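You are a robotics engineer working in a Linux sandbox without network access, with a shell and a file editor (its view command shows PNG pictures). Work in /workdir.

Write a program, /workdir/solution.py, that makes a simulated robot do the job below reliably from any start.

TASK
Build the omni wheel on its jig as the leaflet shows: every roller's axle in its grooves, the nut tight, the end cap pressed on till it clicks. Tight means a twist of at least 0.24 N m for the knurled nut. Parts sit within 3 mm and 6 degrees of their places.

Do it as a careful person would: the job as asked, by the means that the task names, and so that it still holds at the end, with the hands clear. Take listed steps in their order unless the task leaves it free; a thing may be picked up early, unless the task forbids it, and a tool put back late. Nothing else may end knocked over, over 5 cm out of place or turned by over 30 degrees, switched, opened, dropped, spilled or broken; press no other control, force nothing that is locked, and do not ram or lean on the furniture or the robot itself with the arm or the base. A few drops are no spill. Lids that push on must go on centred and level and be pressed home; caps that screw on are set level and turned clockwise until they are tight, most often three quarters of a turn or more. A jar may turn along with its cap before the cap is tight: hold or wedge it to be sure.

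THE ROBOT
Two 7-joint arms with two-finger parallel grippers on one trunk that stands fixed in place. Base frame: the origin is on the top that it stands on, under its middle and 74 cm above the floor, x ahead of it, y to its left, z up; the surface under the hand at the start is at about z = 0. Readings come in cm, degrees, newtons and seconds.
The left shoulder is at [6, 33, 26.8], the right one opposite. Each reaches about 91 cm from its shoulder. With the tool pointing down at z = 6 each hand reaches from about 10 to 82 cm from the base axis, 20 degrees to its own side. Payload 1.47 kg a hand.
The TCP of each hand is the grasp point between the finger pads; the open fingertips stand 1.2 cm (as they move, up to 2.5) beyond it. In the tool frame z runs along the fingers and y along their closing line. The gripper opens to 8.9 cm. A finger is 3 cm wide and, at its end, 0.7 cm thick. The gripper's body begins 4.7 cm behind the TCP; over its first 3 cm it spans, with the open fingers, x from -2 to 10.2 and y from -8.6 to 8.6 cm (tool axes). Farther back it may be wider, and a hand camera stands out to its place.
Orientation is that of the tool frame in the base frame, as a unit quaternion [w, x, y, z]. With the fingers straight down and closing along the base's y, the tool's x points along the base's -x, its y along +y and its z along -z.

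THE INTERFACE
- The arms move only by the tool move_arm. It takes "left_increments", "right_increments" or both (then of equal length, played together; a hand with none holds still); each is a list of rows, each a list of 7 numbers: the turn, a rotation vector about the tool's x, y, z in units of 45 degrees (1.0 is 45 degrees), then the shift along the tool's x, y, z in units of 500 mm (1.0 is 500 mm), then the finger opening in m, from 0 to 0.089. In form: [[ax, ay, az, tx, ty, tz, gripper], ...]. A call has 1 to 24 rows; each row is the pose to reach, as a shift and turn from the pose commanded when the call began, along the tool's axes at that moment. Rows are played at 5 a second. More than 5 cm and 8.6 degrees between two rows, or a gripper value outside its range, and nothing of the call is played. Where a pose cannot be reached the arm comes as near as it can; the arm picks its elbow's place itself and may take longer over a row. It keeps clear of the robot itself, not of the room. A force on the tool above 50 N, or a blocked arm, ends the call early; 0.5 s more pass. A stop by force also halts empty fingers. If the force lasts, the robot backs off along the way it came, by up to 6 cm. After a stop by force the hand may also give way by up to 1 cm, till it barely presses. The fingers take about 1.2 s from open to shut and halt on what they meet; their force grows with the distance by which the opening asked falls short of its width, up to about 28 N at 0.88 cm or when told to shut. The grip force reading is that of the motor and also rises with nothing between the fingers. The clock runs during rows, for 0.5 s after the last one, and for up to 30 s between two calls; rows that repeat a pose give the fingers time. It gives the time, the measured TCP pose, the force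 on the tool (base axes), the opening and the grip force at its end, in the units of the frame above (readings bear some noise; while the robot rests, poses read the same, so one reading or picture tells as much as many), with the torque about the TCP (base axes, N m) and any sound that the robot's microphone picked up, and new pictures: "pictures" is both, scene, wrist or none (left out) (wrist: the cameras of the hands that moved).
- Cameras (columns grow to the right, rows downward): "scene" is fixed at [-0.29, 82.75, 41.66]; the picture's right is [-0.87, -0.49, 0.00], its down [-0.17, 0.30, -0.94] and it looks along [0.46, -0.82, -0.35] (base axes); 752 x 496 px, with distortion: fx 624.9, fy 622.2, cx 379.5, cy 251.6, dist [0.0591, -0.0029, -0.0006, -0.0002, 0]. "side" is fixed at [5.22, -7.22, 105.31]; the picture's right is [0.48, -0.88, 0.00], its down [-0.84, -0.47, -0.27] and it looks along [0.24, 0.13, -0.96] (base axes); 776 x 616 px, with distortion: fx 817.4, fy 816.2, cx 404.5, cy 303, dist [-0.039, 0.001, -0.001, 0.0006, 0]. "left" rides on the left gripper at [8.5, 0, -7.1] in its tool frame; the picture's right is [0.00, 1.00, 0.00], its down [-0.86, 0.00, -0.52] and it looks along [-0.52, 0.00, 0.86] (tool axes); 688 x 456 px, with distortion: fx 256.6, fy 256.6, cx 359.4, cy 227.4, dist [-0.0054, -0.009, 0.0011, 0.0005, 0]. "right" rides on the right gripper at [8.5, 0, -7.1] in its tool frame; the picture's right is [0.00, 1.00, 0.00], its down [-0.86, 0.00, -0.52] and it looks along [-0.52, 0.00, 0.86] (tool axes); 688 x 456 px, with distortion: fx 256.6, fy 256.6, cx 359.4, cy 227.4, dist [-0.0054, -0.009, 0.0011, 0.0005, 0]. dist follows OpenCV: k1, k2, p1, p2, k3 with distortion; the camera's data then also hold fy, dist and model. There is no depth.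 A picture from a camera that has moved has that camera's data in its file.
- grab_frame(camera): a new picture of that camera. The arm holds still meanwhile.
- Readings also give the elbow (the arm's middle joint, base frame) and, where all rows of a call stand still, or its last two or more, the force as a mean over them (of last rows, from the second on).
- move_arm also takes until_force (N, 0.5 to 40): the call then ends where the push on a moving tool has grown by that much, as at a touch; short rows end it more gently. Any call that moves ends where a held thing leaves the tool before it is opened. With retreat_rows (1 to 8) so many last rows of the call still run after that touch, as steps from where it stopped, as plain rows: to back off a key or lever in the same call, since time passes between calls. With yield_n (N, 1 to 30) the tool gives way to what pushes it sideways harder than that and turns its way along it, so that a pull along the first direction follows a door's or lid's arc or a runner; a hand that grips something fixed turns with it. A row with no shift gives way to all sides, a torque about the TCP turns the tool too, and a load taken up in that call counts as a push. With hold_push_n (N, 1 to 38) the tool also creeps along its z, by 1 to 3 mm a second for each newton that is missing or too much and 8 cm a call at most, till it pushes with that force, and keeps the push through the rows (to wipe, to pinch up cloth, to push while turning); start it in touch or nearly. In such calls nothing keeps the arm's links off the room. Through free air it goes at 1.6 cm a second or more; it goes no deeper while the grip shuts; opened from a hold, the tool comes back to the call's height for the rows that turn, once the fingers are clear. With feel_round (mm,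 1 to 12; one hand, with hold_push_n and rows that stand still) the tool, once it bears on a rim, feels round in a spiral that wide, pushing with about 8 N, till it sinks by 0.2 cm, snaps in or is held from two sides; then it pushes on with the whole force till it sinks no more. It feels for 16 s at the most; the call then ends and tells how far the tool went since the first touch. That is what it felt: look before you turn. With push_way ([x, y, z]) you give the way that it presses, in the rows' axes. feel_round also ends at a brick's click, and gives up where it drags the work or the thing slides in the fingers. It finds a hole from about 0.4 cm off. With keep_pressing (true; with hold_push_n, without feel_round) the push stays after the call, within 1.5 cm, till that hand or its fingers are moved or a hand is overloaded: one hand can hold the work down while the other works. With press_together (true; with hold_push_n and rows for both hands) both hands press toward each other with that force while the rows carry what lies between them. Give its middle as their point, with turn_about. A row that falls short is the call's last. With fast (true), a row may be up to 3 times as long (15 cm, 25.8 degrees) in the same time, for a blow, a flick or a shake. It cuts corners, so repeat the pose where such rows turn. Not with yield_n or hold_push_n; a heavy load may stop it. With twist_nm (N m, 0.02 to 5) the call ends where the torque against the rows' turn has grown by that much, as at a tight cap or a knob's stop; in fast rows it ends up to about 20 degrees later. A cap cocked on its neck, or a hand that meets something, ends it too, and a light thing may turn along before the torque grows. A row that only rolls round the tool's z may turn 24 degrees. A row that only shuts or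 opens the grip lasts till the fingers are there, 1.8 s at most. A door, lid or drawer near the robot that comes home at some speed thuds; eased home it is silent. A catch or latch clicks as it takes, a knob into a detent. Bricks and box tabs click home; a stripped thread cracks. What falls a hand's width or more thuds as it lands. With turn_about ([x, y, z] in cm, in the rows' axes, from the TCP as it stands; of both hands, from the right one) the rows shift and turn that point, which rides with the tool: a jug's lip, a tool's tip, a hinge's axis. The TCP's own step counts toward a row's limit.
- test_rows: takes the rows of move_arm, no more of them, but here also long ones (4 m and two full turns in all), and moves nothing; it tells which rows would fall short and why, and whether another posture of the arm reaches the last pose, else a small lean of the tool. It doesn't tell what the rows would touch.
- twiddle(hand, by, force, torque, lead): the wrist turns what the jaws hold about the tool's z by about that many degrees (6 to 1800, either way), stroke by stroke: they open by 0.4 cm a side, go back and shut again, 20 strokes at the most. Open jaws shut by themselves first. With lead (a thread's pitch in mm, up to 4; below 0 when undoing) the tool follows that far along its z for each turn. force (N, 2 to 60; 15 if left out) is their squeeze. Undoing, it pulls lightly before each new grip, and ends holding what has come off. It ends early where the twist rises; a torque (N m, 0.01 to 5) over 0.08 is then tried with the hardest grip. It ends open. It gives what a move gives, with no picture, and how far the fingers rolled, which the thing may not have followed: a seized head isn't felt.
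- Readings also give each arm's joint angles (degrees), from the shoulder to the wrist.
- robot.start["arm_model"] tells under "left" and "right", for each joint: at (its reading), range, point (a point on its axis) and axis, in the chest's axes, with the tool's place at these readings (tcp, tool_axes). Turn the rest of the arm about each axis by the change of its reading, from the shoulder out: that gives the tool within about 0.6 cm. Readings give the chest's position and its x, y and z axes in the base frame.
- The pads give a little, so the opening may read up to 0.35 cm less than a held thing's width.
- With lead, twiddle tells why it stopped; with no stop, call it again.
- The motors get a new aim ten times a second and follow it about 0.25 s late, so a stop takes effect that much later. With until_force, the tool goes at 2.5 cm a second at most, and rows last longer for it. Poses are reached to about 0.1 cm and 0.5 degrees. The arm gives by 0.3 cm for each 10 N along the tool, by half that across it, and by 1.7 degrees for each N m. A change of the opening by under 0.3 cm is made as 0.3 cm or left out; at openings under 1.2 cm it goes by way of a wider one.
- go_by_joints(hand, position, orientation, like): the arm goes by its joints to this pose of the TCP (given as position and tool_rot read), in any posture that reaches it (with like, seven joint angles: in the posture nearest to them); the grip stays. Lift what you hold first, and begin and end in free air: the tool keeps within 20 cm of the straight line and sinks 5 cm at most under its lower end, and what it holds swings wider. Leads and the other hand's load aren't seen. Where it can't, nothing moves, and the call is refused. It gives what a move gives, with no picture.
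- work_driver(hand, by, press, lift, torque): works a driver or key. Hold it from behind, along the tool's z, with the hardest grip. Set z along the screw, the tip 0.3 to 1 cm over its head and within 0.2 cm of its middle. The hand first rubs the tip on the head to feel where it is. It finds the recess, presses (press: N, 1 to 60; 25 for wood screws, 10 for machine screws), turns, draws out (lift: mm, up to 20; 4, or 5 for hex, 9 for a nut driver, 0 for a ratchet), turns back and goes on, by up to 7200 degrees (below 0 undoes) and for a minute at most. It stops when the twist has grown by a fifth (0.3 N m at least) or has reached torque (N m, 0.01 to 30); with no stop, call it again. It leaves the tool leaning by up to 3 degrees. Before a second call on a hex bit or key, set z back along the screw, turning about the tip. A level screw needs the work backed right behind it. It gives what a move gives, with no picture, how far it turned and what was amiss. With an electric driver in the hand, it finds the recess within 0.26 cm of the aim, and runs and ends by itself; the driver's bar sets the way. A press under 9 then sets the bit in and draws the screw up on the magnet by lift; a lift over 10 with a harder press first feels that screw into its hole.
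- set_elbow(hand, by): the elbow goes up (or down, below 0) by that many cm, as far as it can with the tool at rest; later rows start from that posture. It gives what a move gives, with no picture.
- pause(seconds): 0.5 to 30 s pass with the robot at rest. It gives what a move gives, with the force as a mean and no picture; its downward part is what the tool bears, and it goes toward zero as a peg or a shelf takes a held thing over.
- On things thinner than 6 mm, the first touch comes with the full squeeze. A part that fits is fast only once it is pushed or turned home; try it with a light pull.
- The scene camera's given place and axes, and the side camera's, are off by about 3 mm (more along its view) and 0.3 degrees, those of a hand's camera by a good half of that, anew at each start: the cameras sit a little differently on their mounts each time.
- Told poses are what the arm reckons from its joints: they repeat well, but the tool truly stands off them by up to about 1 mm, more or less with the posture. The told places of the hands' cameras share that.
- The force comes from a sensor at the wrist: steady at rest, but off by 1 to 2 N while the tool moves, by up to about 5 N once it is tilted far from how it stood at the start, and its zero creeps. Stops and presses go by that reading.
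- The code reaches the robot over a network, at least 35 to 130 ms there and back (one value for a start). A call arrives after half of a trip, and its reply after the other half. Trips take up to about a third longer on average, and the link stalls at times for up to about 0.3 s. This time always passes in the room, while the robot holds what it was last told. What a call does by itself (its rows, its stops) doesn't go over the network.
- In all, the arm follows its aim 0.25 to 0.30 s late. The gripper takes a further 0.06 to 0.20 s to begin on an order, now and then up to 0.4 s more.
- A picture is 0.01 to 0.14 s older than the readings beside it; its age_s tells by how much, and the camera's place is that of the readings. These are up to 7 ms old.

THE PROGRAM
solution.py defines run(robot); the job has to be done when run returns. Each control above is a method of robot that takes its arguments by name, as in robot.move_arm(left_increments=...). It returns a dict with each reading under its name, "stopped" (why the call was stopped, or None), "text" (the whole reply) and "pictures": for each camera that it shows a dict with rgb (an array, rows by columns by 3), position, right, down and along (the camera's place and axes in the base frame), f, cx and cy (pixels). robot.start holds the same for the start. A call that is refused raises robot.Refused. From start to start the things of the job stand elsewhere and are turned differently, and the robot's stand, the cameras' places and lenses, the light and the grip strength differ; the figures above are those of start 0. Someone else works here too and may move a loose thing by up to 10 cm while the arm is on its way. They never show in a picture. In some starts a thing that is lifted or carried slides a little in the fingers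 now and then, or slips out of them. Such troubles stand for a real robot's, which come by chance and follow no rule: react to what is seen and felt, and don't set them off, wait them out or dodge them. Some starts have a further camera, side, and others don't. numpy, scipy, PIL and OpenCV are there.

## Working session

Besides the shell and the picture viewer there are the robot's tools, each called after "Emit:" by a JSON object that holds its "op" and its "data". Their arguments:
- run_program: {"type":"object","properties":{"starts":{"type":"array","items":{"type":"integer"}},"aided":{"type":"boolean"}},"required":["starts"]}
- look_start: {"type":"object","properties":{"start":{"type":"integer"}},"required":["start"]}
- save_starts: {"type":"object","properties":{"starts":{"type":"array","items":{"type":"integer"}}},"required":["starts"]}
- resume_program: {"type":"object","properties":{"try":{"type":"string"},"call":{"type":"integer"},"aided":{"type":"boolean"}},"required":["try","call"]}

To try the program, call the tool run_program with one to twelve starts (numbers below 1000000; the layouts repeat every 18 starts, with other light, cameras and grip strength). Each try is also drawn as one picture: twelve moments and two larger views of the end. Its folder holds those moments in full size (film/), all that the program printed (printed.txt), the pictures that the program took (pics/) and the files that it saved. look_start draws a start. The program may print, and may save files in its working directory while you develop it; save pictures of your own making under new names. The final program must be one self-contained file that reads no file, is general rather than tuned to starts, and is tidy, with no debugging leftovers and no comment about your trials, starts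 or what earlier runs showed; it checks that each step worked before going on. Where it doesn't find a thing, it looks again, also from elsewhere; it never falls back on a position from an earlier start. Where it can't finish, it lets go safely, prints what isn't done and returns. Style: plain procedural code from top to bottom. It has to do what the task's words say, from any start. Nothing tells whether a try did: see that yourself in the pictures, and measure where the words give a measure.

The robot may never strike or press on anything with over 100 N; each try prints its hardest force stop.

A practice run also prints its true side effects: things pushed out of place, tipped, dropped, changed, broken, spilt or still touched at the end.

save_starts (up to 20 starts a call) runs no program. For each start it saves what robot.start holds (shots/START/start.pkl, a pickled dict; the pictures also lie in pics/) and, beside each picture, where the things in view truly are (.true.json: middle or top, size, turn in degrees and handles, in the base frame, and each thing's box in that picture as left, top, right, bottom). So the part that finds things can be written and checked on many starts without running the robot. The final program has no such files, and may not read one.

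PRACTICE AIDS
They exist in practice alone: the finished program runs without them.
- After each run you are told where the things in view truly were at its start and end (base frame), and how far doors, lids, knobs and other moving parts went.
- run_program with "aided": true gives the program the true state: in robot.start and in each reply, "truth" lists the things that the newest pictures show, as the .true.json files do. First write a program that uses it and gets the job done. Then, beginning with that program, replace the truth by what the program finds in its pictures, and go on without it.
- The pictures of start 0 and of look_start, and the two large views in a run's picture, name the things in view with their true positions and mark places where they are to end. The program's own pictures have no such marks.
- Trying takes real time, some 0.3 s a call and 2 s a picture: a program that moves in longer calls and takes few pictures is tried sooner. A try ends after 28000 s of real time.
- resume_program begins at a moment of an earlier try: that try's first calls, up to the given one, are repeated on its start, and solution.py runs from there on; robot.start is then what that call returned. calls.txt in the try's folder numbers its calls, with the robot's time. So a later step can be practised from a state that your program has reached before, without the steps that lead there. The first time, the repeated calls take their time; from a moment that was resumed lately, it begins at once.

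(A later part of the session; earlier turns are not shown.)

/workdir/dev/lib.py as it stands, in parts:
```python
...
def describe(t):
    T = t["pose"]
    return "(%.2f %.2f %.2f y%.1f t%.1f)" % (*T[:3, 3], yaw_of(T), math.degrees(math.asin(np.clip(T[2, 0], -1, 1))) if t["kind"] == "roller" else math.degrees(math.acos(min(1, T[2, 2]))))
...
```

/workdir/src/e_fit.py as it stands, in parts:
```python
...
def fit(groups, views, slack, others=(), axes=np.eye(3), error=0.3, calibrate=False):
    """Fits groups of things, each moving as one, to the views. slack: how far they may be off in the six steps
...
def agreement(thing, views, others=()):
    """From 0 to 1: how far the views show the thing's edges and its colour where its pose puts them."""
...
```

```bash
cd /workdir && cat src/h_place.py src/i_finish.py src/z_run.py dev/hooks.py dev/build.sh dev/lib.py dev/sub.py dev/ev.py
```

```text
# ---------------------------------------------------------------- building in

STUD_TOP = 11.85
# Height of each part when built in, height above that at which it first meets the wheel, and at which it is let go.
STACK = {"hub": (2.8, 1.35, 0), "inner spider": (3.38, 5.31, 1.3), "middle spider": (5.03, 3.66, 0),
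         "outer spider": (7.95, 0.74, 0), "washer": (8.83, 3.02, 0.4), "nut": (9.23, 2.62, 2.0), "cap": (10.65, 1.2, 0),
         "roller": (None, 1.15, 0)}


def seat(kind, slot):
    """Where a part belongs, from the jig and the parts built in so far."""
    if kind == "roller":
        spider_kind, turn, axle = ("inner spider", 0, 1.41) if slot < 4 else ("middle spider", 45, 2.68)
        return built(spider_kind)[0]["pose"] @ pose(yaw=turn + 90 * slot) @ pose([SEAT, 0, axle], 90)
    under = [thing for thing in built() if thing["kind"] in ("jig", "hub") or "spider" in thing["kind"]]
    return pose([*under[0]["pose"][:2, 3], STACK[kind][0]], yaw_of(under[-1]["pose"]))


def check_wheel(view, kind):
    """Measures where the wheel stands as seen from this posture of the arm."""
    before = built()[0]["pose"]  # dbg
    fit([built()], [view], [0.1, 0.1, 0.02, 0, 0, 0.2], THINGS, error=0.2)
    log("  wheel", step_between(before, built()[0]["pose"]), [round(float(agreement(t, [view], THINGS)), 2) for t in built() if t["kind"] != "roller"])  # dbg
    if kind == "roller":
        spider_now = [thing for thing in built() if "spider" in thing["kind"]][-1]
        before = spider_now["pose"]  # dbg
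        fit([[spider_now]], [view], [0.05, 0.05, 0.02, 0, 0, 1], THINGS, error=0.15)
        log("  spider", step_between(before, spider_now["pose"]))  # dbg


def downward(hand):
    return (tool(hand)[:3, :3].T @ [0, 0, -1]).tolist()


def push(hand, force=6):
    move(hand, None, rest=7, hold_push_n=force, push_way=downward(hand))


def wiggle(hand):
    """Turns and shifts the held part a very little to and fro while it presses down."""
    axes, rows = tool(hand)[:3, :3], []
    for phase in np.radians(np.arange(0, 1080, 45)):
        size = min(1, phase / 3, (6 * np.pi - 0.78 - phase) / 3)
        turn, shift = [0, 0, 1.6 * size * math.sin(phase * 2 / 3)], 0.1 * size * np.array([math.cos(phase), math.sin(phase), 0])
        rows.append([*(turn @ axes / 45), *(shift @ axes / 50), NOW[hand]["opening"] / 100])
    call("move_arm", **{hand + "_increments": np.array(rows).tolist()}, hold_push_n=5, push_way=downward(hand))


def feel(hand):
    move(hand, None, rest=3, hold_push_n=8, feel_round=3, push_way=downward(hand))


def lower_in(hand, entry, bottom, margin):
    """Lowers the held part past the height at which it meets the wheel to the bottom, working it past what it catches on."""
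    def height():
        return (tool(hand) @ NOW[hand]["held"])[2, 3]

    remedies = [push, wiggle, feel, push, wiggle, feel]
    for _ in range(12):
        slow = height() > entry - 0.3 or height() < bottom + 1.5
        goal = bottom - 0.15 if height() < bottom + 1.8 else entry - 0.6 if slow else bottom + 1.2
        stopped = move(hand, raised(tool(hand), goal - height()), step=0.08 if slow else 0.25, until_force=4 if slow else 6)
        log("  lowered to %.2f" % (height() - bottom), bool(stopped), forces(hand))  # dbg
        if stopped and height() > bottom + margin and holds(hand):
            view = look(hand)
            check_grip(hand, view)
            draw("caught", [NOW[hand]["thing"]] + built(), [view])  # dbg
        if height() < bottom + margin or not holds(hand) or (stopped and not remedies):
            break
        if stopped:
            name = remedies[0].__name__  # dbg
            remedies.pop(0)(hand)
            log("  %s to %.2f" % (name, height() - bottom), forces(hand))  # dbg
    return holds(hand) and height() < bottom + margin


def turn_in_seat(hand, thing, held, slot):
    """How a part held thus is best turned in its seat, or None if the hand can't put it in."""
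    kind = thing["kind"]
    cost, gap, turn = best_turn(hand, thing, held, seat(kind, slot), (24, 32) if slot < 4 else (14, 22), STACK[kind][2])
    log("  turn in seat", hand, kind, slot, "cost %.0f gap %.2f" % (cost, gap))  # dbg
    upright = -held[2, 2] > 0.99 if kind != "roller" else abs(held[1, 0]) < 0.5 and gap > -0.05
    return turn if cost < 200 and upright else None


def line_up(hand, slot):
    """Brings the held part just over its seat, correcting by sight on the way. Gives its turn in the seat, or None."""
    thing = NOW[hand]["thing"]
    kind = thing["kind"]
    bottom, entry, _ = STACK[kind]

    def aim(height):
        return raised(seat(kind, slot) @ turn @ inv(NOW[hand]["held"]), height)

    turn = turn_in_seat(hand, thing, NOW[hand]["held"], slot)
    if turn is None or not travel(hand, aim(0)):
        return None
    clear = entry + 3.5 if kind in ("roller", "hub") else STUD_TOP + 1.5 - bottom
    for height in (clear, entry + 0.6):
        if not holds(hand) or move(hand, aim(height), step=2 if height == clear else 0.5, until_force=8):
            return None
        view = look(hand)
        merit = check_grip(hand, view)
        check_wheel(view, kind)
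        draw("insert", [thing] + built(), [view])  # dbg
        if merit < SURE:
            return None
        move(hand, aim(height))
    settle(hand, aim(entry + 0.3))
    log("  miss", step_between(tool(hand), aim(entry + 0.3)))  # dbg
    return turn


def check_seat(hand, thing):
    """Looks whether a part that has been let go lies in its seat; if not, it counts as loose where it is seen."""
    views, target = [look(hand)] + side_look(hand), thing["pose"]
    fit([built()], views, [0.1, 0.1, 0.05, 0, 0, 0.2], THINGS, error=0.2)
    axes = pose(yaw=yaw_of(target))[:3, :3]
    fit([[thing]], views, [0.2, 0.2, 0.3, 0 if thing["kind"] == "roller" else 2, 2, 3], THINGS, axes, 0.3)
    miss, merit = step_between(target, thing["pose"], axes), agreement(thing, views, THINGS)
    log("  placed", miss, "merit %.2f" % merit, versus(thing))  # dbg
    draw("placed", [thing] + built(), views)  # dbg
    if merit < SURE:
        find_again(thing)
    elif abs(miss[:3]).max() < 0.27 and abs(miss[3:5]).max() < 3:
        thing.update(built=True, pose=nudged(target, miss * [0, 0, 0, 0, 0, 1], axes))
        forget(thing)
        THINGS.append(thing)
    return bool(thing.get("built"))


def build_in(hand, slot):
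    """Puts the held part into the wheel and tells whether it is in."""
    thing = NOW[hand]["thing"]
    kind = thing["kind"]
    _, entry, release = STACK[kind]
    for _ in range(3):
        turn = line_up(hand, slot)
        if turn is None:
            break
        if kind in ("nut", "cap"):
            checkpoint("over_" + kind)  # dbg
            return screw_on(hand) if kind == "nut" else press_on(hand)
        target = seat(kind, slot) @ turn
        if lower_in(hand, target[2, 3] + entry, target[2, 3] + release, 0.5 if kind == "hub" else 0.24):
            thing["pose"] = target
            let_go(hand)
            return check_seat(hand, thing)
        lift(hand)
    lift(hand)
    if holds(hand):
        set_down(hand)
    else:
        NOW[hand]["thing"] = None
        find_again(thing)
    return False


def screw_on(hand):
    raise SystemExit


def press_on(hand):
    raise SystemExit


# ---------------------------------------------------------------- the job

ORDER = [("hub", 0), ("inner spider", 0), *[("roller", k) for k in range(4)], ("middle spider", 0),
         *[("roller", k) for k in range(4, 8)], ("outer spider", 0), ("washer", 0), ("nut", 0), ("cap", 0)]


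def in_the_way(thing):
    """Whether a loose part would lie under the wheel, or so near to it that it could hardly be gripped."""
    wheel = finished_wheel()
    if thing["kind"] == "hub" or apart(thing, wheel) > 17:
        return False
    if norm(skin(thing)[:, :2] - wheel["pose"][:2, 3], axis=1).min() < 6.7:
        return True
    fixed = [t for t in THINGS if t["kind"] not in GRIPS]
    with_wheel, without = [min([way[0] for way in grasps(thing, things)], default=200) for things in (fixed + [wheel], fixed)]
    log("in the way?", thing["kind"], describe(thing), round(with_wheel), round(without))  # dbg
    return with_wheel > without + 20


def take_one(things, handicap):
    """Picks up whichever of the things is easiest to get at. Gives the hand that has it, or None."""
    plans = []
    for thing in sorted(things, key=lambda t: apart(t, built()[0]) + 50 * t.get("hard", 0)):
        plans.append((plan_grasp(thing, handicap), thing))
        thing["hard"] = plans[-1][0][0] > 35
        if not thing["hard"]:
            break
    plan, thing = min(plans, key=lambda option: option[0][0])
    return plan[1] if plan[1] and pick(thing, plan) else None


def clear_the_jig():
    for _ in range(12):
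        for thing in loose():
            if "in the way" not in thing:
                thing["in the way"] = in_the_way(thing)
        things = [thing for thing in loose() if thing["in the way"]]
        if not things:
            break
        hand = take_one(things, dict.fromkeys(HANDS, 0))
        if hand:
            NOW[hand]["thing"]["in the way"] = False
            set_down(hand)
        checkpoint("aside")  # dbg


def do_step(kind, slot):
    closed, height, beyond, yaws = GRIPS[kind]
    plain = inv(pose([0, 0, height], yaws[0]) @ DOWN @ pose([0, 0, beyond - fingertip(closed)]))
    handicap = {hand: 2 * REGRIP * (turn_in_seat(hand, {"kind": kind}, plain, slot) is None) for hand in HANDS}
    for _ in range(8):
        checkpoint("step%d" % len(built()))  # dbg
        if loose(kind) or search(kind):
            hand = take_one(loose(kind), handicap)
            if hand and build_in(hand, slot):
                return True
    return False


def run(robot):
    NOW.update(robot=robot, reply=robot.start)
    if not restore():
        for hand in HANDS:
            NOW[hand] = {"opening": 8.9, "offset": np.zeros(3), "thing": None}
        load_arms(robot.start)
        load_cameras(robot.start)
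        survey()
        log([(t["kind"], describe(t)) for t in THINGS])  # dbg
        checkpoint("surveyed")  # dbg
    if len(built()) == 1:
        clear_the_jig()
    try:
        for kind, slot in ORDER[len(built()) - 1:]:
            if not do_step(kind, slot):
                print("failed at", kind)
                return
    except SystemExit:
        print("reached the nut")
# ---- dev hooks
import pickle, time, os
np.set_printoptions(precision=2, suppress=True, linewidth=220)
_LOG = open("log.txt", "w")
_N = [0]
_TRUTH = [[]]
_T0 = time.time()
_NAMES = {'drive hub': 'hub', 'clamp washer': 'washer', 'knurled nut': 'nut', 'end cap': 'cap', 'roller holder': 'tray', 'washer rest': 'rest'}
_MID = {'hub': 4.53, 'inner spider': .825, 'middle spider': 1.46, 'outer spider': .44, 'washer': .2, 'nut': .7, 'cap': .8, 'roller': 0}
def log(*a):
    print("[%d t%.0f r%.0f]" % (_N[0], NOW["reply"].get("clock", 0), time.time() - _T0), *a, file=_LOG, flush=True)
def describe(t):
    T = t["pose"]
    return "(%.2f %.2f %.2f y%.1f t%.1f)" % (*T[:3, 3], yaw_of(T), math.degrees(math.asin(np.clip(T[2, 0], -1, 1))) if t["kind"] == "roller" else math.degrees(math.acos(min(1, T[2, 2]))))
def versus(t):
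    ts = [u for u in _TRUTH[0] if _NAMES.get(u["name"], u["name"]) == t["kind"]]
    if not ts: return ""
    c = put(t["pose"], [0, 0, _MID[t["kind"]]])
    u = min(ts, key=lambda u: norm(c - u["centre"]))
    return "| true-est %s dyaw %.1f tilt %s" % (u["centre"] - c, (u["yaw"] - yaw_of(t["pose"]) + 45) % 90 - 45, u.get("tilt"))
def forces(h):
    return "F %s M %s w %.2f" % (NOW["reply"][h + "_force"], NOW["reply"][h + "_wrist_torque"], width(h))
def draw(name, things, views):
    ims = []
    for v in views:
        pts = [project(v, put(t["pose"], visible_edges(t, v, THINGS)[0])) for t in things]
        al = np.vstack(pts + [np.zeros((0, 2))])
        if not len(al): al = np.array([[0, 0], [688, 456.]])
        lo, hi = al.min(0), al.max(0); mid = (lo + hi) / 2; s = 600 / max(130, max(hi - lo) + 30)
        A = np.array([[s, 0, 300 - s * mid[0]], [0, s, 300 - s * mid[1]]])
        im = cv2.warpAffine((255 * (v["lens"]["rgb"][..., ::-1] / 255.) ** .65).astype(np.uint8), A, (600, 600), flags=cv2.INTER_CUBIC)
        for k, P in enumerate(pts):
            for p in P: cv2.circle(im, tuple(np.round((p * s + A[:, 2]) * 8).astype(int)), 7, (0, 255, 0) if k == 0 else (0, 255, 255), -1, 16, 3)
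        cv2.putText(im, "%d %s" % (_N[0], name), (5, 20), 0, .6, (0, 0, 255), 2)
        ims.append(im)
    for k, im in enumerate(ims): cv2.imwrite("d%03d_%s%d.jpg" % (_N[0], name, k), im)
    pickle.dump({"views": [{k: v[k] for k in ("hand", "tool", "opening", "lens")} for v in views], "things": things, "state": _state(), "truth": _TRUTH[0]}, open("d%03d_%s.pkl" % (_N[0], name), "wb"))
def _state():
    return {"NOW": {k: v for k, v in NOW.items() if k not in ("robot", "reply")}, "reply": {k: v for k, v in NOW["reply"].items() if k != "pictures"}, "ARM": ARM, "MOUNT": MOUNT, "ROOM": ROOM, "THINGS": THINGS, "N": _N[0]}
def checkpoint(name):
    log("checkpoint", name)
    pickle.dump(_state(), open("c%03d.pkl" % _N[0], "wb"))
def restore():
    if not RESUME: return False
    s = pickle.load(open(RESUME, "rb"))
    NOW.update(s["NOW"]); ARM.update(s["ARM"]); MOUNT.update(s["MOUNT"]); ROOM.update(s["ROOM"]); THINGS[:] = s["THINGS"]; _N[0] = s["N"]
    NOW["reply"] = s["reply"]
    return True
def _extra(r):
    return " | ".join(l for l in r["text"].splitlines() if not l.startswith(("clock", "left_", "right_", "chest", "left joints", "right joints", "head pan")))
_call = call
def call(name, **a):
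    try:
        r = _call(name, **a)
    except NOW["robot"].Refused as e:
        _N[0] += REFUSED_COUNTS
        log("      REFUSED", name, str(e)[:200])
        raise
    _N[0] += 1
    ex = _extra(r)
    if ex or r["stopped"]:
        log("      %s stopped=%s | %s" % (name, r["stopped"], ex[:500]))
    return r
REFUSED_COUNTS = 0
def look(hand):
    r = NOW["robot"].grab_frame(camera=hand)
    _N[0] += 1
    _TRUTH[0] = r.get("truth", [])
    return make_view(hand, r["pictures"][hand])
#!/bin/bash
# build.sh [resume.pkl] [extra.py]
cd /workdir
cat src/*.py dev/hooks.py > solution.py
if [ -n "$1" ]; then echo "RESUME = '/workdir/$1'" >> solution.py; else echo "RESUME = None" >> solution.py; fi
if [ -n "$2" ]; then cat $2 >> solution.py; fi
python3 -m py_compile solution.py && wc -l solution.py
import pickle,glob,sys,time,os
for f in sorted(glob.glob('/workdir/src/*.py')): exec(open(f).read())
np.set_printoptions(precision=2,suppress=True,linewidth=200)
NAMES={'drive hub':'hub','clamp washer':'washer','knurled nut':'nut','end cap':'cap','roller holder':'tray','washer rest':'rest'}
def truth_thing(t):
    k=NAMES.get(t['name'],t['name']);c=np.array(t['centre'],float)
    if k=='roller': return {'kind':k,'pose':pose(c,t['yaw']+90),'tilt':t.get('tilt')}
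    c[2]=1.0 if k=='washer' else 0
    return {'kind':k,'pose':pose(c,t['yaw'])}
def load_survey(f):
    d=pickle.load(open(f,'rb'))
    NOW.update(reply=d['start'],left={'opening':8.9,'offset':np.zeros(3)},right={'opening':8.9,'offset':np.zeros(3)});load_arms(d['start']);load_cameras(d['start'])
    views=[];truth={}
    for v in d['views']:
        NOW['reply']=v['reply'];views.append(make_view(v['hand'],v['pic']))
        for t in v['truth']: truth[(t['name'],tuple(t['centre']))]=truth_thing(t)
    return views,list(truth.values())
SURVEYS=sorted(glob.glob('/workdir/runs/00[678]_*/survey.pkl'))
def show(view,gam=.7): return np.ascontiguousarray((255*(view['lens']['rgb'][...,::-1]/255.)**gam).astype(np.uint8))
def sheet(ims,cols,name='a'):
    ims=list(ims)
    while len(ims)%cols: ims.append(ims[0]*0)
    cv2.imwrite(f'/workdir/pics/{name}.png',np.vstack([np.hstack(ims[k:k+cols]) for k in range(0,len(ims),cols)]))

def log(*a): print(*a)
def describe(t):
    T = t["pose"]
    return "(%.2f %.2f %.2f y%.1f t%.1f)" % (*T[:3, 3], yaw_of(T), math.degrees(math.asin(np.clip(T[2, 0], -1, 1))) if t["kind"] == "roller" else math.degrees(math.acos(min(1, T[2, 2]))))
def versus(t): return ""
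def draw(*a): pass
def checkpoint(*a): pass
def load_state(f):
    d=pickle.load(open(f if f.startswith('/') else '/workdir/runs/'+f,'rb')); s=d.get('state',d)
    NOW.update(s["NOW"]); ARM.update(s["ARM"]); MOUNT.update(s["MOUNT"]); ROOM.update(s["ROOM"]); THINGS[:] = s["THINGS"]; NOW['reply']=s['reply']
    views=[]
    for v in d.get('views',[]):
        image = cv2.GaussianBlur(v['lens']["rgb"].astype(np.float32) / 255, (0, 0), 0.7)
        views.append({**v,'image':image,'gradients':gradients(image),'colours':colour_maps(v['hand'],image)})
    return views,d.get('things'),d.get('truth')
def sub(p,a,b,n=1):
    p='/workdir/src/'+p
    import glob
    p=glob.glob(p+'*')[0]
    s=open(p).read(); assert s.count(a)>=1,(p,a); open(p,'w').write(s.replace(a,b) if n==0 else s.replace(a,b,n))
def swap(p,start,end,new):
    """replace from the text start up to (not including) the text end (None: end of file)"""
    import glob
    p=glob.glob('/workdir/src/'+p+'*')[0]
    s=open(p).read(); i=s.index(start); j=len(s) if end is None else s.index(end,i+1)
    open(p,'w').write(s[:i]+new+s[j:])
import sys,re,glob
# ev.py run [from to] : notable events, or everything in a range of calls
def short(l):
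    l=re.sub(r'^\[(\d+) t\d+ r\d+\]\s+',r'\1 ',l.rstrip()).replace('array','').replace('np.float64','')
    l=re.sub(r'stopped=(.*?) \| \1',r'stopped=\1',l)
    l=l.replace("the force on the tool changed by as much as was asked; the commanded pose now lies on the row's line, as far along as the tool got","FORCE")
    return re.sub(r'\s+',' ',l).replace('[ ','[').replace(' ]',']')[:W]
W=190
for d in sorted(glob.glob('/workdir/runs/'+sys.argv[1])):
    print('==',d.split('/')[-1])
    seen={}
    for l in open(d+'/log.txt'):
        m=re.match(r'\[(\d+) ',l)
        if not m: continue
        n=int(m.group(1))
        if len(sys.argv)>2:
            if int(sys.argv[2])<=n<=int(sys.argv[3]) and not re.search(r'checkpoint|stopped in row \d+ \(\w+ hand\): the force on the tool changed by as much as was asked(?!.*heard)',l): print(short(l))
            continue
        note=re.search(r'LOST|REFUSED|park:|travel:|heard|out of reach|left the|blocked|above 50|(wiggle|feel) to|NOTE',l)
        mm=re.search(r'merit (-?[\d.]+)',l)
        if mm and 'detect' not in l and float(mm.group(1))<0.48: note=True
        v=re.search(r'  (grip|placed|set down) \[([^\]]*)\]',l)
        if v:
            a=[abs(float(x)) for x in v.group(2).split()]
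            if max(a[:3])>0.26 or max(a[3:])>3.5: note=True
        if note:
            key=re.sub(r'[-\d. ]+','',short(l))[:22]
            seen[key]=seen.get(key,0)+1
            if seen[key]<=(1 if re.search('REFUSED|park|travel',l) else 3): print(short(l))
    print('   repeats:',{k:v for k,v in seen.items() if v>3 or (v>1 and re.search('REFUSED|park|travel',k))})
```

```bash
cd /workdir && cat dev/x1.py; cat dev/cal.py; cat dev/cal2.py; cat dev/r1.py; ls runs; for r in 014 015; do echo == $r; cut -c1-420 runs/${r}_start0/log.txt | tail -40; done
```

```text
def run(robot):
    NOW.update(robot=robot, reply=robot.start); restore()
    hand = "left"
    log([describe(t) for t in built()])
    T0 = raised(tool(hand), 1.5)
    def m(T): return step_between(tool(hand), T).round(3)
    np.set_printoptions(precision=3)
    for k, d in enumerate(([0,0,0], [0.5,0,0], [0,0.5,0.3], [-0.3,0,0])):
        T = nudged(T0, d)
        for i in range(6):
            move(hand, T, rest=2 * (k % 2))
            log(k, i, m(T))
        call("pause", seconds=1.0); log("   pause", m(T))
        call("pause", seconds=1.0); log("   pause", m(T))
    T = tool(hand)
    for i in range(8):
        call("move_arm", left_increments=[[0, 0, 0, 0.03 / 50, 0, 0, NOW[hand]["opening"] / 100]])
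        log("step", step_between(T, tool(hand), T[:3, :3]))
    for i in range(4):
        call("move_arm", left_increments=[[0, 0, 0, 0, 0, 0, NOW[hand]["opening"] / 100]])
        log("zero", step_between(T, tool(hand), T[:3, :3]))
exec(open('/workdir/dev/r1.py').read().split("if __name__")[0])
def load_cal(run):
    load_state(sorted(glob.glob(f'/workdir/runs/{run}/c0*.pkl'))[0])
    n=int(sorted(glob.glob(f'/workdir/runs/{run}/c0*.pkl'))[0][-7:-4])
    got={h:MOUNT[h] for h in HANDS}
    for h in HANDS: NOW[h]['offset']=np.zeros(3); MOUNT[h]=NOW[h]['told mount']
    fs=sorted(glob.glob(f'/workdir/runs/{run}/pics/*.json'))
    fs=[f.split('/')[-1][:-5].split('_') for f in fs]; fs=[(int(a),b) for a,b in fs if int(a)>0][:14]
    views=[load_pic(run,a,b) for a,b in fs]
    for v in views[6:]: pass
    THINGS.clear()
    return views[:6],{'left':views[6:10],'right':views[10:14]},got
if __name__=='__main__':
    sv,near,got=load_cal('011_start16')
    for kind, count in WANTED.items():
        THINGS.extend(candidates(kind, sv, *TABLE, count) if kind == "jig" or "spider" in kind else [])
    for t in THINGS: print(t['kind'],describe(t))
    ims=[]
    for v in near['left']:
        im=show(v)
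        for w in THINGS:
            for q in project(v,put(w['pose'],visible_edges(w,v,[])[0])): cv2.circle(im,tuple(np.round(q*8).astype(int)),5,(0,255,0),-1,16,3)
        ims.append(im)
    sheet(ims,2)
exec(open('/workdir/dev/cal.py').read().split("if __name__")[0])
rng=np.random.default_rng(int(sys.argv[1]))
def cal(hand,near,sv,things,errors):
    views=near+[v for v in sv if v['hand']==hand]
    jig=dict(things[0])
    for e in errors: fit([[jig]],near,[.4,.4,0,0,0,2],error=e,calibrate=True)
    marks=[jig]
    for thing in [dict(t) for t in things[1:]]:
        for e in (.8,.3): fit([[thing]], near, [0.3, 0.3, 0, 0, 0, 2], error=e)
        if agreement(thing, near) > 0.3: marks.append(thing)
    for error in (0.4, 0.15):
        fit([[t] for t in marks], views, [0.3, 0.3, 0, 0, 0, 2], error=error, calibrate=True)
    return marks
for run in sys.argv[2:]:
    sv,near,got=load_cal('011_start'+run)
    things=[t for kind in WANTED if kind == "jig" or "spider" in kind for t in candidates(kind, sv, *TABLE, 1)]
    for hand in HANDS:
        out=[]
        for k in range(5):
            told=NOW[hand]['told mount']
            MOUNT[hand]=told if k==0 else nudged(got[hand],rng.normal(0,1,6)*[.25,.25,.3,.3,.3,.3],told[:3,:3])
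            ts=[{**t,'pose':nudged(t['pose'],np.r_[rng.normal(0,.15,2)*(k>0),0])} for t in things]
            t0=time.time(); marks=cal(hand,near[hand],sv,ts,(1.2,.6,.25))
            d=step_between(got[hand],MOUNT[hand],told[:3,:3])
            out.append('%.2f/%d/%.2f'%(agreement(marks[0],near[hand]),len(marks),norm(d[:3])))
        print(run,hand,out,'%.1fs'%(time.time()-t0),d,flush=True)
exec(open('/workdir/dev/lib.py').read())
import json
from PIL import Image
def load_pic(run,n,hand):
    p=json.load(open(f'/workdir/runs/{run}/pics/{n:03d}_{hand}.json')); p['rgb']=np.array(Image.open(f'/workdir/runs/{run}/pics/{n:03d}_{hand}.png').convert('RGB'))
    T=told_camera(p)@inv(NOW[hand]['told mount']); T=nudged(T,NOW[hand]['offset'])
    image = cv2.GaussianBlur(p["rgb"].astype(np.float32) / 255, (0, 0), 0.7)
    return {'hand':hand,'tool':T,'opening':8.9,'lens':p,'image':image,'gradients':gradients(image),'colours':colour_maps(hand,image)}
if __name__=='__main__':
    load_state('011_start11/c377.pkl')
    for t in THINGS:
        if not t.get('built'): print(t['kind'],describe(t))
    v=load_pic('011_start11',7,'left')
    p=project(v,np.array([[29,24.,1]]))[0]; s=5
    A=np.array([[s,0,500-s*p[0]],[0,s,400-s*p[1]]],float)
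    im=cv2.warpAffine(show(v,.8),A,(1000,800),flags=cv2.INTER_CUBIC); im2=im.copy()
    for w in THINGS:
        if w['kind']=='tray' or (w['kind']=='roller' and not w.get('built')):
            for q in project(v,put(w['pose'],visible_edges(w,v,[])[0])): cv2.circle(im2,tuple(np.round((q*s+A[:,2])*8).astype(int)),9,(0,255,0),-1,16,3)
    sheet([im,im2],2)
002_start2
003_start2
004_start2
005_start13
006_start18
006_start19
006_start20
007_start21
007_start22
007_start23
007_start24
007_start25
007_start26
007_start27
007_start28
008_start29
008_start30
008_start31
008_start32
008_start33
008_start34
008_start35
009_start0
010_start0
010_start13
010_start8
011_start0
011_start11
011_start13
011_start16
011_start7
011_start8
012_start0
013_start0
014_start0
015_start0
== 014
[564 t903 r154] down [29.    5.66  9.87]
[565 t971 r251]       twiddle stopped=None | fingers rolled: 1040.0 | strokes: 7
[566 t971 r253] twiddled [29.14  5.68  9.93] F [-0.1, -0.2, 0.0] M [0.02, -0.01, 0.0] w 4.76 -174.9 [([29.0, 5.5, 10.1], 135.0, 0)] {'stopped': None, 'clock': 971.4, 'fingers rolled': 1040.0, 'strokes': 7, 'pictures': {}}
[567 t1008 r296]       twiddle stopped=the twist at the wrist rose to the torque asked for | fingers rolled: 227.0 | strokes: 4 | stopped: the twist at the wrist rose to the torque asked for
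[568 t1008 r297] twiddled [28.92  5.6   9.94] F [0.0, -0.2, 0.2] M [0.04, 0.0, 0.0] w 4.76 -3.9 [([29.0, 5.5, 10.0], -76.0, 0)] {'stopped': 'the twist at the wrist rose to the torque asked for', 'clock': 1007.9, 'fingers rolled': 227.0, 'strokes': 4, 'pictures': {}}
[569 t1010 r300] gripped F [-0.5, -0.6, 0.4] M [0.05, 0.03, 0.01] w 3.17 27.9
[570 t1011 r301]       move_arm stopped=stopped in row 3 (left hand): the torque grew by the amount asked; the commanded pose is now the measured one | stopped in row 3 (left hand): the torque grew by the amount asked; the commanded pose is now the measured one
[571 t1011 r302] turned [28.92  5.59  9.94] F [-0.3, -0.4, 0.2] M [0.05, 0.0, 0.16] w 3.17 -4.9 [([29.0, 5.5, 10.0], -77.0, 0)]
[574 t1015 r305]   turn in seat left cap 0 cost 3 gap 0.35
[574 t1015 r306]   turn in seat right cap 0 cost 7 gap 0.35
[574 t1015 r306] checkpoint step15
[574 t1015 r306] plan cap (31.40 -5.97 -0.00 y-0.0 t0.0) cost 7 left (array([-0. , -0. ,  2.9]), array([120.,   0.,   0.]), 3.8)
[578 t1020 r309] pick (31.40 -5.97 -0.00 y-0.0 t0.0) -> (31.44 -5.93 -0.00 y-0.4 t0.0) merit 0.82 | true-est [-0.04 -0.07  0.  ] dyaw -13.6 tilt 0
[584 t1028 r314] gripped F [0.0, -0.2, 0.1] M [0.03, -0.01, 0.0] w 2.21 23.6 [-0.02  0.02  0.1  -0.34  0.33  0.27]
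[586 t1030 r316]   turn in seat left cap 0 cost 4 gap 0.35
[589 t1035 r321]   grip [-0.07  0.02  0.16  0.18  1.03 -0.03] merit 0.59 4 | true-est [ 0.   -0.13  0.14] dyaw -13.8 tilt 0
[589 t1035 r321]   wheel [-0.04  0.   -0.01 -0.    0.   -0.21] [0.55, 0.2, 0.19, 0.0, 0.13, 0.26, 0.19]
[592 t1038 r324]   grip [ 0.01  0.   -0.02  0.01 -0.53 -0.  ] merit 0.63 4 | true-est [ 0.02 -0.08  0.09] dyaw -14.0 tilt 1
[592 t1038 r325]   wheel [ 0.01  0.01  0.   -0.    0.   -0.18] [0.53, 0.21, 0.15, 0.0, 0.11, 0.3, 0.14]
[596 t1042 r328]   miss [-0.08 -0.03  0.07 -0.6   0.17  0.42]
[596 t1042 r328] checkpoint over_cap
[597 t1044 r330]       move_arm stopped=stopped in row 8 (left hand): the force on the tool changed by as much as was asked; the commanded pose now lies on the row's line, as far along as the tool got | stopped in row 8 (left hand): the force on the tool changed by as much as was asked; the commanded pose now lies on the row's line, as far along as the tool got
[598 t1044 r331] touch [29.18  5.63 11.79] stopped in row 8 (left hand): the force on the tool changed by as much as was asked; the commanded pose now lies on the row's line, as far along as the tool got F [-0.2, -0.2, 1.1] M [0.04, -0.02, 0.0] w 2.21 [([29.2, 5.5, 12.7], -106.0, 1)]
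[598 t1044 r331] checkpoint touched
[600 t1046 r336] pushed 4 [29.19  5.58 11.76] F [-0.8, 0.4, 5.0] M [0.05, 0.03, 0.0] w 2.21 [([29.2, 5.5, 12.6], -106.0, 1)]
[601 t1051 r343]       move_arm stopped=stopped in row 4 (left hand): it sank and bears again, or is held from two sides; the commanded pose is now the measured one | the left tool went since the first touch: [-0.25, 0.07, -0.82] | heard: snap | stopped in row 4 (left hand): it sank and bears again, or is held from two sides; the commanded pose is now the measured one
[602 t1051 r344] felt [28.98  5.57 10.97] F [-0.2, -0.4, 1.4] M [-0.01, -0.03, -0.01] w 2.21 [([29.0, 5.5, 11.8], -107.0, 0)]
[604 t1053 r349] pushed 18 [29.1   5.4  10.66] F [-4.1, 3.8, 16.6] M [0.13, 0.09, 0.0] w 2.21 [([29.1, 5.4, 11.9], -106.0, 1)]
[606 t1055 r355] pushed 28 [29.12  5.32 10.18] F [-6.5, 5.9, 27.5] M [0.24, 0.26, 0.04] w 2.21 [([29.0, 5.5, 11.8], -106.0, 0)]
[610 t1060 r360] [([29.0, 5.5, 11.8], -106.0, 0)]
== 015
[601 t1046 r169] 0 4 [ 0.06   0.13   0.09   0.001 -0.001  0.098]
[602 t1047 r170] 0 5 [ 0.01 -0.08 -0.03  0.    0.    0.  ]
[603 t1048 r171]    pause [ 0.01  -0.07  -0.03   0.001 -0.001  0.098]
[604 t1050 r172]    pause [ 0.01  -0.07  -0.03   0.001 -0.001  0.098]
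[605 t1051 r173] 1 0 [ 0.01   0.    -0.03   0.001 -0.001  0.098]
[606 t1052 r174] 1 1 [ 0.01   0.    -0.03   0.001 -0.001  0.098]
[607 t1054 r174] 1 2 [ 0.03   0.01   0.07   0.001 -0.001  0.098]
[608 t1055 r175] 1 3 [-0.13  0.03 -0.03  0.    0.    0.  ]
[609 t1056 r176] 1 4 [ 0.05   0.01  -0.01   0.001 -0.001  0.098]
[610 t1057 r177] 1 5 [ 0.05   0.01   0.     0.097 -0.056 -0.414]
[611 t1059 r179]    pause [ 0.05   0.01   0.     0.097 -0.056 -0.414]
[612 t1060 r180]    pause [ 0.05   0.01   0.     0.097 -0.055 -0.571]
[613 t1061 r181] 2 0 [ 0.01  -0.08   0.08   0.099 -0.06   0.097]
[614 t1062 r181] 2 1 [-0.08   0.03  -0.06   0.099 -0.06   0.097]
[615 t1063 r182] 2 2 [ 0.07   0.01  -0.07   0.099 -0.06   0.097]
[616 t1063 r182] 2 3 [-0.01  -0.07   0.06   0.098 -0.059 -0.001]
[617 t1064 r183] 2 4 [-0.08   0.02   0.07   0.098 -0.059 -0.001]
[618 t1065 r183] 2 5 [ 0.11   0.02  -0.08  -0.175  0.373  0.101]
[619 t1066 r184]    pause [ 0.1    0.01  -0.08  -0.175  0.374  0.003]
[620 t1068 r185]    pause [ 0.1    0.01  -0.08  -0.175  0.374  0.003]
[621 t1069 r186] 3 0 [-0.04   0.02   0.05  -0.433 -0.274  0.097]
[622 t1070 r187] 3 1 [-0.05  -0.02  -0.06   0.099 -0.06   0.097]
[623 t1072 r188] 3 2 [ 0.05   0.04   0.01   0.097 -0.055 -0.571]
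[624 t1073 r188] 3 3 [-0.02   0.01   0.03   0.001 -0.001  0.098]
[625 t1074 r189] 3 4 [-0.02   0.01   0.03   0.001 -0.001  0.098]
[626 t1075 r190] 3 5 [ 0.01  -0.09  -0.08   0.001 -0.001  0.098]
[627 t1077 r191]    pause [ 0.01  -0.08  -0.08   0.001 -0.001  0.098]
[628 t1078 r192]    pause [ 0.01  -0.09  -0.08   0.001 -0.001  0.098]
[629 t1079 r193] step [0.107 0.011 0.018 0.    0.    0.   ]
[630 t1080 r193] step [ 0.107  0.011 -0.002  0.     0.     0.   ]
[631 t1081 r194] step [0.107 0.011 0.008 0.    0.    0.   ]
[632 t1082 r195] step [0.107 0.011 0.008 0.    0.    0.   ]
[633 t1082 r195] step [0.211 0.008 0.037 0.    0.    0.   ]
[634 t1083 r196] step [0.211 0.008 0.027 0.    0.    0.   ]
[635 t1084 r196] step [0.211 0.008 0.027 0.    0.    0.   ]
[636 t1085 r197] step [0.295 0.018 0.015 0.    0.    0.   ]
[637 t1086 r198] zero [0.295 0.018 0.015 0.    0.    0.   ]
[638 t1086 r198] zero [0.295 0.018 0.015 0.    0.    0.   ]
[639 t1087 r199] zero [0.295 0.018 0.015 0.    0.    0.   ]
[640 t1088 r199] zero [0.295 0.018 0.015 0.    0.    0.   ]
```

View /workdir/start0/pics/000_side.png

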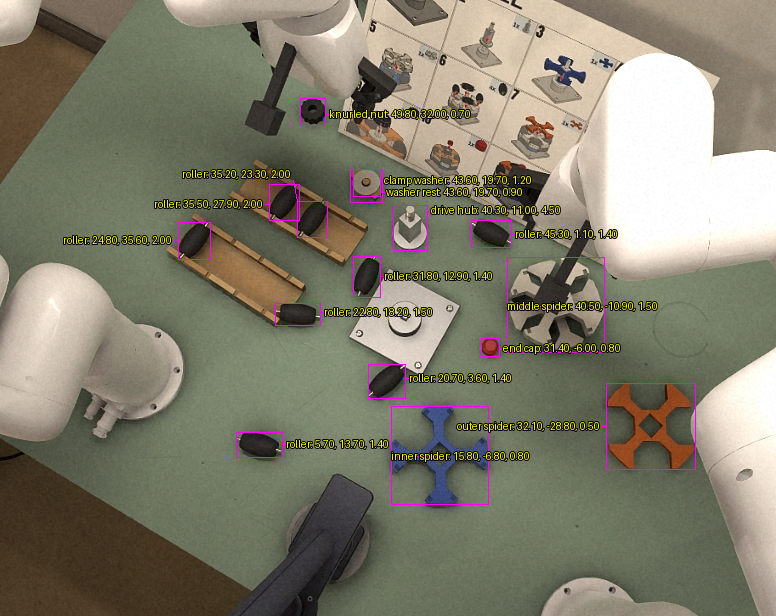

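```bash
cd /workdir && sed -i "1s/.*/exec(open('\/workdir\/dev\/r1.py').read().split('if __'+'name__')[0])/" dev/cal.py && (OMP_NUM_THREADS=1 python3 dev/cal2.py 1 16 0 7 > /tmp/c1.txt 2>&1 & OMP_NUM_THREADS=1 python3 dev/cal2.py 2 8 11 13 > /tmp/c2.txt 2>&1; wait; cat /tmp/c1.txt /tmp/c2.txt); grep calibrate runs/011_*/log.txt | cut -c1-330; sed -n 1,200p runs/013_start0/log.txt | cut -c1-330 | tail -30
```

```text
16 left ['0.72/4/0.06', '0.72/4/0.06', '0.72/4/0.06', '0.72/4/0.06', '0.72/4/0.06'] 2.1s [ 0.05  0.02  0.02 -0.3   0.12  0.17]
16 right ['0.68/4/0.08', '0.68/4/0.08', '0.68/4/0.08', '0.68/4/0.08', '0.68/4/0.08'] 2.4s [ 0.06  0.06  0.01  0.02  0.   -0.01]
0 left ['0.86/2/0.11', '0.86/4/0.09', '0.86/4/0.09', '0.86/2/0.11', '0.86/2/0.11'] 1.9s [ 0.02  0.07  0.08 -0.02 -0.03 -0.11]
0 right ['0.88/4/0.06', '0.88/4/0.06', '0.88/4/0.06', '0.88/4/0.06', '0.88/4/0.06'] 3.2s [ 0.03 -0.02 -0.04  0.01 -0.01 -0.15]
7 left ['0.84/3/0.08', '0.84/1/0.11', '0.84/2/0.06', '0.84/3/0.08', '0.84/2/0.06'] 2.4s [-0.05  0.01  0.02 -0.16 -0.02  0.04]
7 right ['0.82/3/0.07', '0.81/2/0.07', '0.82/3/0.07', '0.82/4/0.07', '0.82/3/0.07'] 3.1s [ 0.07 -0.01 -0.02  0.01 -0.05 -0.06]
8 left ['0.87/3/0.09', '0.87/3/0.09', '0.87/4/0.09', '0.87/3/0.09', '0.87/3/0.09'] 1.9s [-0.02  0.09  0.01  0.07  0.04  0.  ]
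8 right ['0.90/4/0.06', '0.90/4/0.06', '0.90/4/0.06', '0.90/4/0.06', '0.90/4/0.06'] 2.8s [-0.04 -0.   -0.05  0.09  0.06  0.  ]
11 left ['0.84/4/0.11', '0.84/4/0.11', '0.84/4/0.11', '0.84/3/0.10', '0.84/4/0.11'] 3.3s [ 0.1  -0.04 -0.02  0.04 -0.   -0.01]
11 right ['0.89/4/0.13', '0.89/4/0.13', '0.89/4/0.13', '0.89/4/0.13', '0.89/4/0.13'] 3.2s [-0.09  0.08  0.03  0.03  0.03  0.02]
13 left ['0.89/4/0.12', '0.89/4/0.12', '0.89/3/0.12', '0.89/4/0.12', '0.89/4/0.12'] 2.9s [-0.    0.1   0.05  0.03 -0.01  0.04]
13 right ['0.87/4/0.07', '0.87/4/0.07', '0.87/4/0.07', '0.87/4/0.07', '0.87/4/0.07'] 2.6s [ 0.01 -0.01 -0.07  0.07  0.01 -0.07]
runs/011_start0/log.txt:[30 t62 r66] calibrate left 4 [-0.06  0.05 -0.14  0.04  0.14 -0.02] [('(29.06 5.53 -0.00 y0.2 t0.0)', np.float64(0.86)), ('(15.88 -6.83 -0.00 y75.9 t0.0)', np.float64(0.72)), ('(40.62 -10.81 0.00 y0.7 t0.0)', np.float64(0.72)), ('(32.27 -28.76 -0.00 y73.0 t0.0)', np.float64(0.76))]
runs/011_start0/log.txt:[47 t94 r94] calibrate right 4 [-0.15  0.13 -0.21 -0.03 -0.01 -0.03] [('(29.02 5.50 -0.00 y-0.1 t0.0)', np.float64(0.89)), ('(15.76 -6.81 0.00 y75.7 t0.0)', np.float64(0.76)), ('(40.52 -10.90 0.00 y0.3 t0.0)', np.float64(0.77)), ('(32.04 -28.80 0.00 y72.8 t0.0)', np.float64(0.79))]
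runs/011_start11/log.txt:[30 t64 r58] calibrate left 4 [-0.21  0.21  0.04 -0.03  0.12  0.17] [('(29.01 5.48 -0.00 y0.1 t0.0)', np.float64(0.84)), ('(14.21 -3.75 -0.00 y23.9 t0.0)', np.float64(0.75)), ('(38.78 -10.08 0.00 y13.6 t0.0)', np.float64(0.71)), ('(23.19 -26.17 -0.00 y78.5 t0.0)', np.float64(0.76))]
runs/011_start11/log.txt:[47 t97 r94] calibrate right 4 [ 0.06 -0.02 -0.07 -0.03 -0.04  0.01] [('(29.00 5.50 -0.00 y0.1 t0.0)', np.float64(0.89)), ('(14.15 -3.75 0.00 y23.9 t0.0)', np.float64(0.79)), ('(38.78 -10.09 0.00 y13.6 t0.0)', np.float64(0.79)), ('(23.16 -26.18 0.00 y78.6 t0.0)', np.float64(0.81))]
runs/011_start13/log.txt:[31 t62 r61] calibrate left 4 [-0.1   0.15 -0.37 -0.12  0.1  -0.06] [('(23.98 0.50 -0.00 y-0.0 t0.0)', np.float64(0.88)), ('(5.90 -16.56 -0.00 y46.0 t0.0)', np.float64(0.76)), ('(34.14 -14.19 0.00 y-1.4 t0.0)', np.float64(0.79))]
runs/011_start13/log.txt:[48 t95 r86] calibrate right 4 [-0.06 -0.05 -0.03  0.04  0.18 -0.14] [('(24.11 0.58 0.00 y0.1 t0.0)', np.float64(0.87)), ('(5.98 -16.55 -0.00 y45.8 t0.0)', np.float64(0.73)), ('(34.29 -14.20 0.00 y-1.4 t0.0)', np.float64(0.7)), ('(43.54 -31.96 -0.00 y53.4 t0.0)', np.float64(0.76))]
runs/011_start16/log.txt:[30 t59 r61] calibrate left 4 [ 0.1   0.16  0.22  0.18  0.02 -0.14] [('(23.80 0.32 0.00 y0.3 t0.0)', np.float64(0.42)), ('(22.19 -35.18 -0.00 y17.0 t0.0)', np.float64(0.67))]
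runs/011_start16/log.txt:[47 t91 r87] calibrate right 4 [ 0.05 -0.12 -0.07 -0.07 -0.07  0.07] [('(23.98 0.50 0.00 y0.1 t0.0)', np.float64(0.7)), ('(19.69 -15.92 -0.00 y23.7 t0.0)', np.float64(0.75)), ('(35.48 -14.47 0.00 y0.2 t0.0)', np.float64(0.72)), ('(22.34 -35.84 -0.00 y16.5 t0.0)', np.float64(0.69))]
runs/011_start7/log.txt:[30 t61 r64] calibrate left 4 [ 0.01  0.06  0.18  0.08 -0.03 -0.16] [('(29.04 5.49 -0.00 y0.1 t0.0)', np.float64(0.84)), ('(18.32 -5.51 -0.00 y73.1 t0.0)', np.float64(0.82)), ('(40.06 -11.90 0.00 y2.2 t0.0)', np.float64(0.77)), ('(47.03 -28.80 0.00 y27.0 t0.0)', np.float64(0.81))]
runs/011_start7/log.txt:[47 t96 r95] calibrate right 4 [-0.04  0.17 -0.23 -0.14  0.02 -0.01] [('(28.97 5.49 -0.00 y0.0 t0.0)', np.float64(0.85)), ('(18.25 -5.52 0.00 y73.0 t0.0)', np.float64(0.81)), ('(40.00 -11.92 -0.00 y2.1 t0.0)', np.float64(0.78)), ('(46.99 -28.81 0.00 y27.0 t0.0)', np.float64(0.82))]
runs/011_start8/log.txt:[30 t57 r54] calibrate left 4 [-0.06  0.08  0.09 -0.17 -0.11  0.01] [('(24.10 -9.57 -0.00 y0.0 t0.0)', np.float64(0.83)), ('(19.63 -25.08 -0.00 y45.0 t0.0)', np.float64(0.8)), ('(35.39 -24.26 0.00 y2.3 t0.0)', np.float64(0.7)), ('(20.16 -44.18 0.00 y20.2 t0.0)', np.float64(0.75))]
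runs/011_start8/log.txt:[47 t91 r86] calibrate right 4 [-0.01 -0.    0.15 -0.04 -0.16 -0.09] [('(24.06 -9.48 -0.00 y0.0 t0.0)', np.float64(0.9)), ('(19.57 -25.00 -0.00 y45.0 t0.0)', np.float64(0.81)), ('(35.35 -24.21 0.00 y2.4 t0.0)', np.float64(0.77)), ('(20.09 -44.12 -0.00 y20.3 t0.0)', np.float64(0.76))]
[551 t802 r65] [[-175. -116. -175.   -3. -175.  -95. -175.]
 [ 175.  118.  175.  181.  175.  178.  175.]] [ 46.7 -14.9   2.1 147.    2.5  47.7  90.5]
[552 t807 r74]       move_arm stopped=stopped in row 4 (left hand): it sank and bears again, or is held from two sides; the commanded pose is now the measured one | the left tool went since the first touch: [-0.14, -0.01, -1.13] | stopped in row 4 (left hand): it sank and bears again, or is held from two sides; the commanded pos
[553 t807 r76] felt [29.12  5.52 10.67] F [-1.1, -0.5, 1.0] M [0.06, -0.08, 0.0] w 3.17 [([29.1, 5.6, 11.5], -113.0, 12)]
[553 t807 r76] checkpoint felt
[555 t808 r82] turned [29.08  5.53 10.55] F [-1.1, -1.7, 2.5] M [-0.07, -0.07, 0.0] w 3.17 17.6 [([29.1, 5.5, 11.4], 171.0, 11)]
[557 t810 r87] turned [29.09  5.56 10.45] F [-2.1, -2.5, 3.0] M [-0.17, 0.05, 0.0] w 3.17 -55.8 [([29.1, 5.5, 11.2], 96.0, 9)]
[557 t810 r87] checkpoint turned
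[558 t841 r131]       twiddle stopped=None | fingers rolled: 360.0 | strokes: 4
[559 t841 r132] twiddled [28.99  5.7  10.36] F [-0.3, -0.2, 0.0] M [0.03, -0.04, 0.0] w 4.76 -52.6 [([29.0, 5.5, 10.9], 95.0, 0)]
[560 t872 r175]       twiddle stopped=None | fingers rolled: 360.0 | strokes: 4
[561 t872 r176] twiddled [28.96  5.72 10.35] F [-0.1, -0.1, 0.2] M [0.02, -0.01, 0.0] w 4.76 -53.3 [([29.0, 5.5, 10.8], 95.0, 0)]
[562 t902 r217]       twiddle stopped=None | fingers rolled: 360.0 | strokes: 4
[563 t902 r218] twiddled [29.    5.64 10.33] F [-0.3, -0.2, 0.2] M [0.03, -0.05, 0.0] w 4.76 -53.7 [([29.0, 5.5, 10.6], 96.0, 0)]
```

```bash
cd /workdir && python3 - <<'E'
s=open('dev/cal2.py').read()
s=s.replace("for e in (.8,.3): fit([[thing]], near, [0.3, 0.3, 0, 0, 0, 2], error=e)\n        if agreement(thing, near) > 0.3","fit([[thing]], views, [0.4, 0.4, 0, 0, 0, 4], error=.5)\n        if agreement(thing, views) > 0.3").replace("range(5)","range(4)")
s=s.replace("'%.1fs'%(time.time()-t0),d,","'%.1fs'%(time.time()-t0),d,describe(marks[0]),")
open('dev/cal2.py','w').write(s)
E
(OMP_NUM_THREADS=1 python3 dev/cal2.py 1 16 0 7 > /tmp/c1.txt 2>&1 & OMP_NUM_THREADS=1 python3 dev/cal2.py 2 8 11 13 > /tmp/c2.txt 2>&1; wait; cat /tmp/c1.txt /tmp/c2.txt); grep -h -o "stopped=[^|]*" runs/01*/log.txt | sed 's/row [0-9]*//; s/(.* hand)//' | sort | uniq -c
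```

```text
16 left ['0.72/4/0.06', '0.72/4/0.06', '0.72/4/0.06', '0.72/4/0.06'] 3.5s [ 0.05  0.02  0.02 -0.3   0.12  0.17] (23.96 0.48 -0.00 y0.1 t0.0)
16 right ['0.68/4/0.08', '0.68/4/0.08', '0.69/3/0.08', '0.69/3/0.07'] 2.4s [ 0.06  0.03  0.03 -0.01  0.01 -0.04] (24.02 0.53 -0.00 y0.1 t0.0)
0 left ['0.86/2/0.11', '0.86/2/0.11', '0.86/2/0.11', '0.86/2/0.11'] 2.5s [ 0.02  0.07  0.08 -0.02 -0.03 -0.11] (29.17 5.54 -0.00 y0.3 t0.0)
0 right ['0.88/4/0.06', '0.88/4/0.06', '0.89/3/0.06', '0.88/4/0.06'] 3.1s [ 0.03 -0.02 -0.04  0.01 -0.01 -0.15] (28.91 5.48 -0.00 y0.1 t0.0)
7 left ['0.84/2/0.06', '0.84/2/0.06', '0.84/2/0.06', '0.84/2/0.06'] 2.0s [-0.05  0.01  0.02 -0.16 -0.02  0.04] (29.16 5.44 -0.00 y0.0 t0.0)
7 right ['0.81/2/0.06', '0.81/2/0.06', '0.81/2/0.06', '0.83/3/0.06'] 3.2s [ 0.06 -0.03 -0.02  0.   -0.01 -0.06] (28.92 5.55 0.00 y0.1 t0.0)
8 left ['0.87/3/0.09', '0.87/3/0.09', '0.87/3/0.09', '0.87/2/0.11'] 2.6s [-0.01  0.11 -0.01  0.08  0.04 -0.05] (24.15 -9.52 -0.00 y0.1 t0.0)
8 right ['0.90/4/0.06', '0.90/4/0.06', '0.90/4/0.06', '0.90/4/0.06'] 3.9s [-0.04 -0.   -0.05  0.09  0.06  0.  ] (24.00 -9.52 -0.00 y0.0 t0.0)
11 left ['0.84/2/0.13', '0.84/1/0.21', '0.84/4/0.11', '0.84/2/0.13'] 2.1s [ 0.11 -0.04 -0.04  0.   -0.03 -0.02] (28.94 5.58 -0.00 y0.1 t0.0)
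11 right ['0.89/4/0.13', '0.89/4/0.13', '0.89/4/0.13', '0.89/4/0.13'] 3.0s [-0.09  0.08  0.03  0.03  0.03  0.02] (29.04 5.40 -0.00 y0.1 t0.0)
13 left ['0.89/4/0.12', '0.89/4/0.12', '0.88/2/0.14', '0.89/4/0.12'] 2.5s [-0.    0.1   0.05  0.03 -0.01  0.04] (24.07 0.51 -0.00 y-0.1 t0.0)
13 right ['0.87/4/0.07', '0.87/4/0.07', '0.83/3/0.12', '0.87/4/0.07'] 3.6s [ 0.01 -0.01 -0.07  0.07  0.01 -0.07] (24.01 0.56 0.00 y0.1 t0.0)
     14 stopped=None 
      7 stopped=stopped in  : it sank and bears again, or is held from two sides; the commanded pose is now the measured one 
    101 stopped=stopped in  : the force on the tool changed by as much as was asked; the commanded pose now lies on the row's line, as far along as the tool got 
      1 stopped=stopped in  : the held thing left the tool; the commanded pose is now the measured one 
      1 stopped=stopped in  : the torque grew by the amount asked; the commanded pose is now the measured one 
      1 stopped=the grip shut on nothing 
      2 stopped=the jaws are shut, and hold nothing 
      1 stopped=the twist at the wrist rose to the torque asked for 
```

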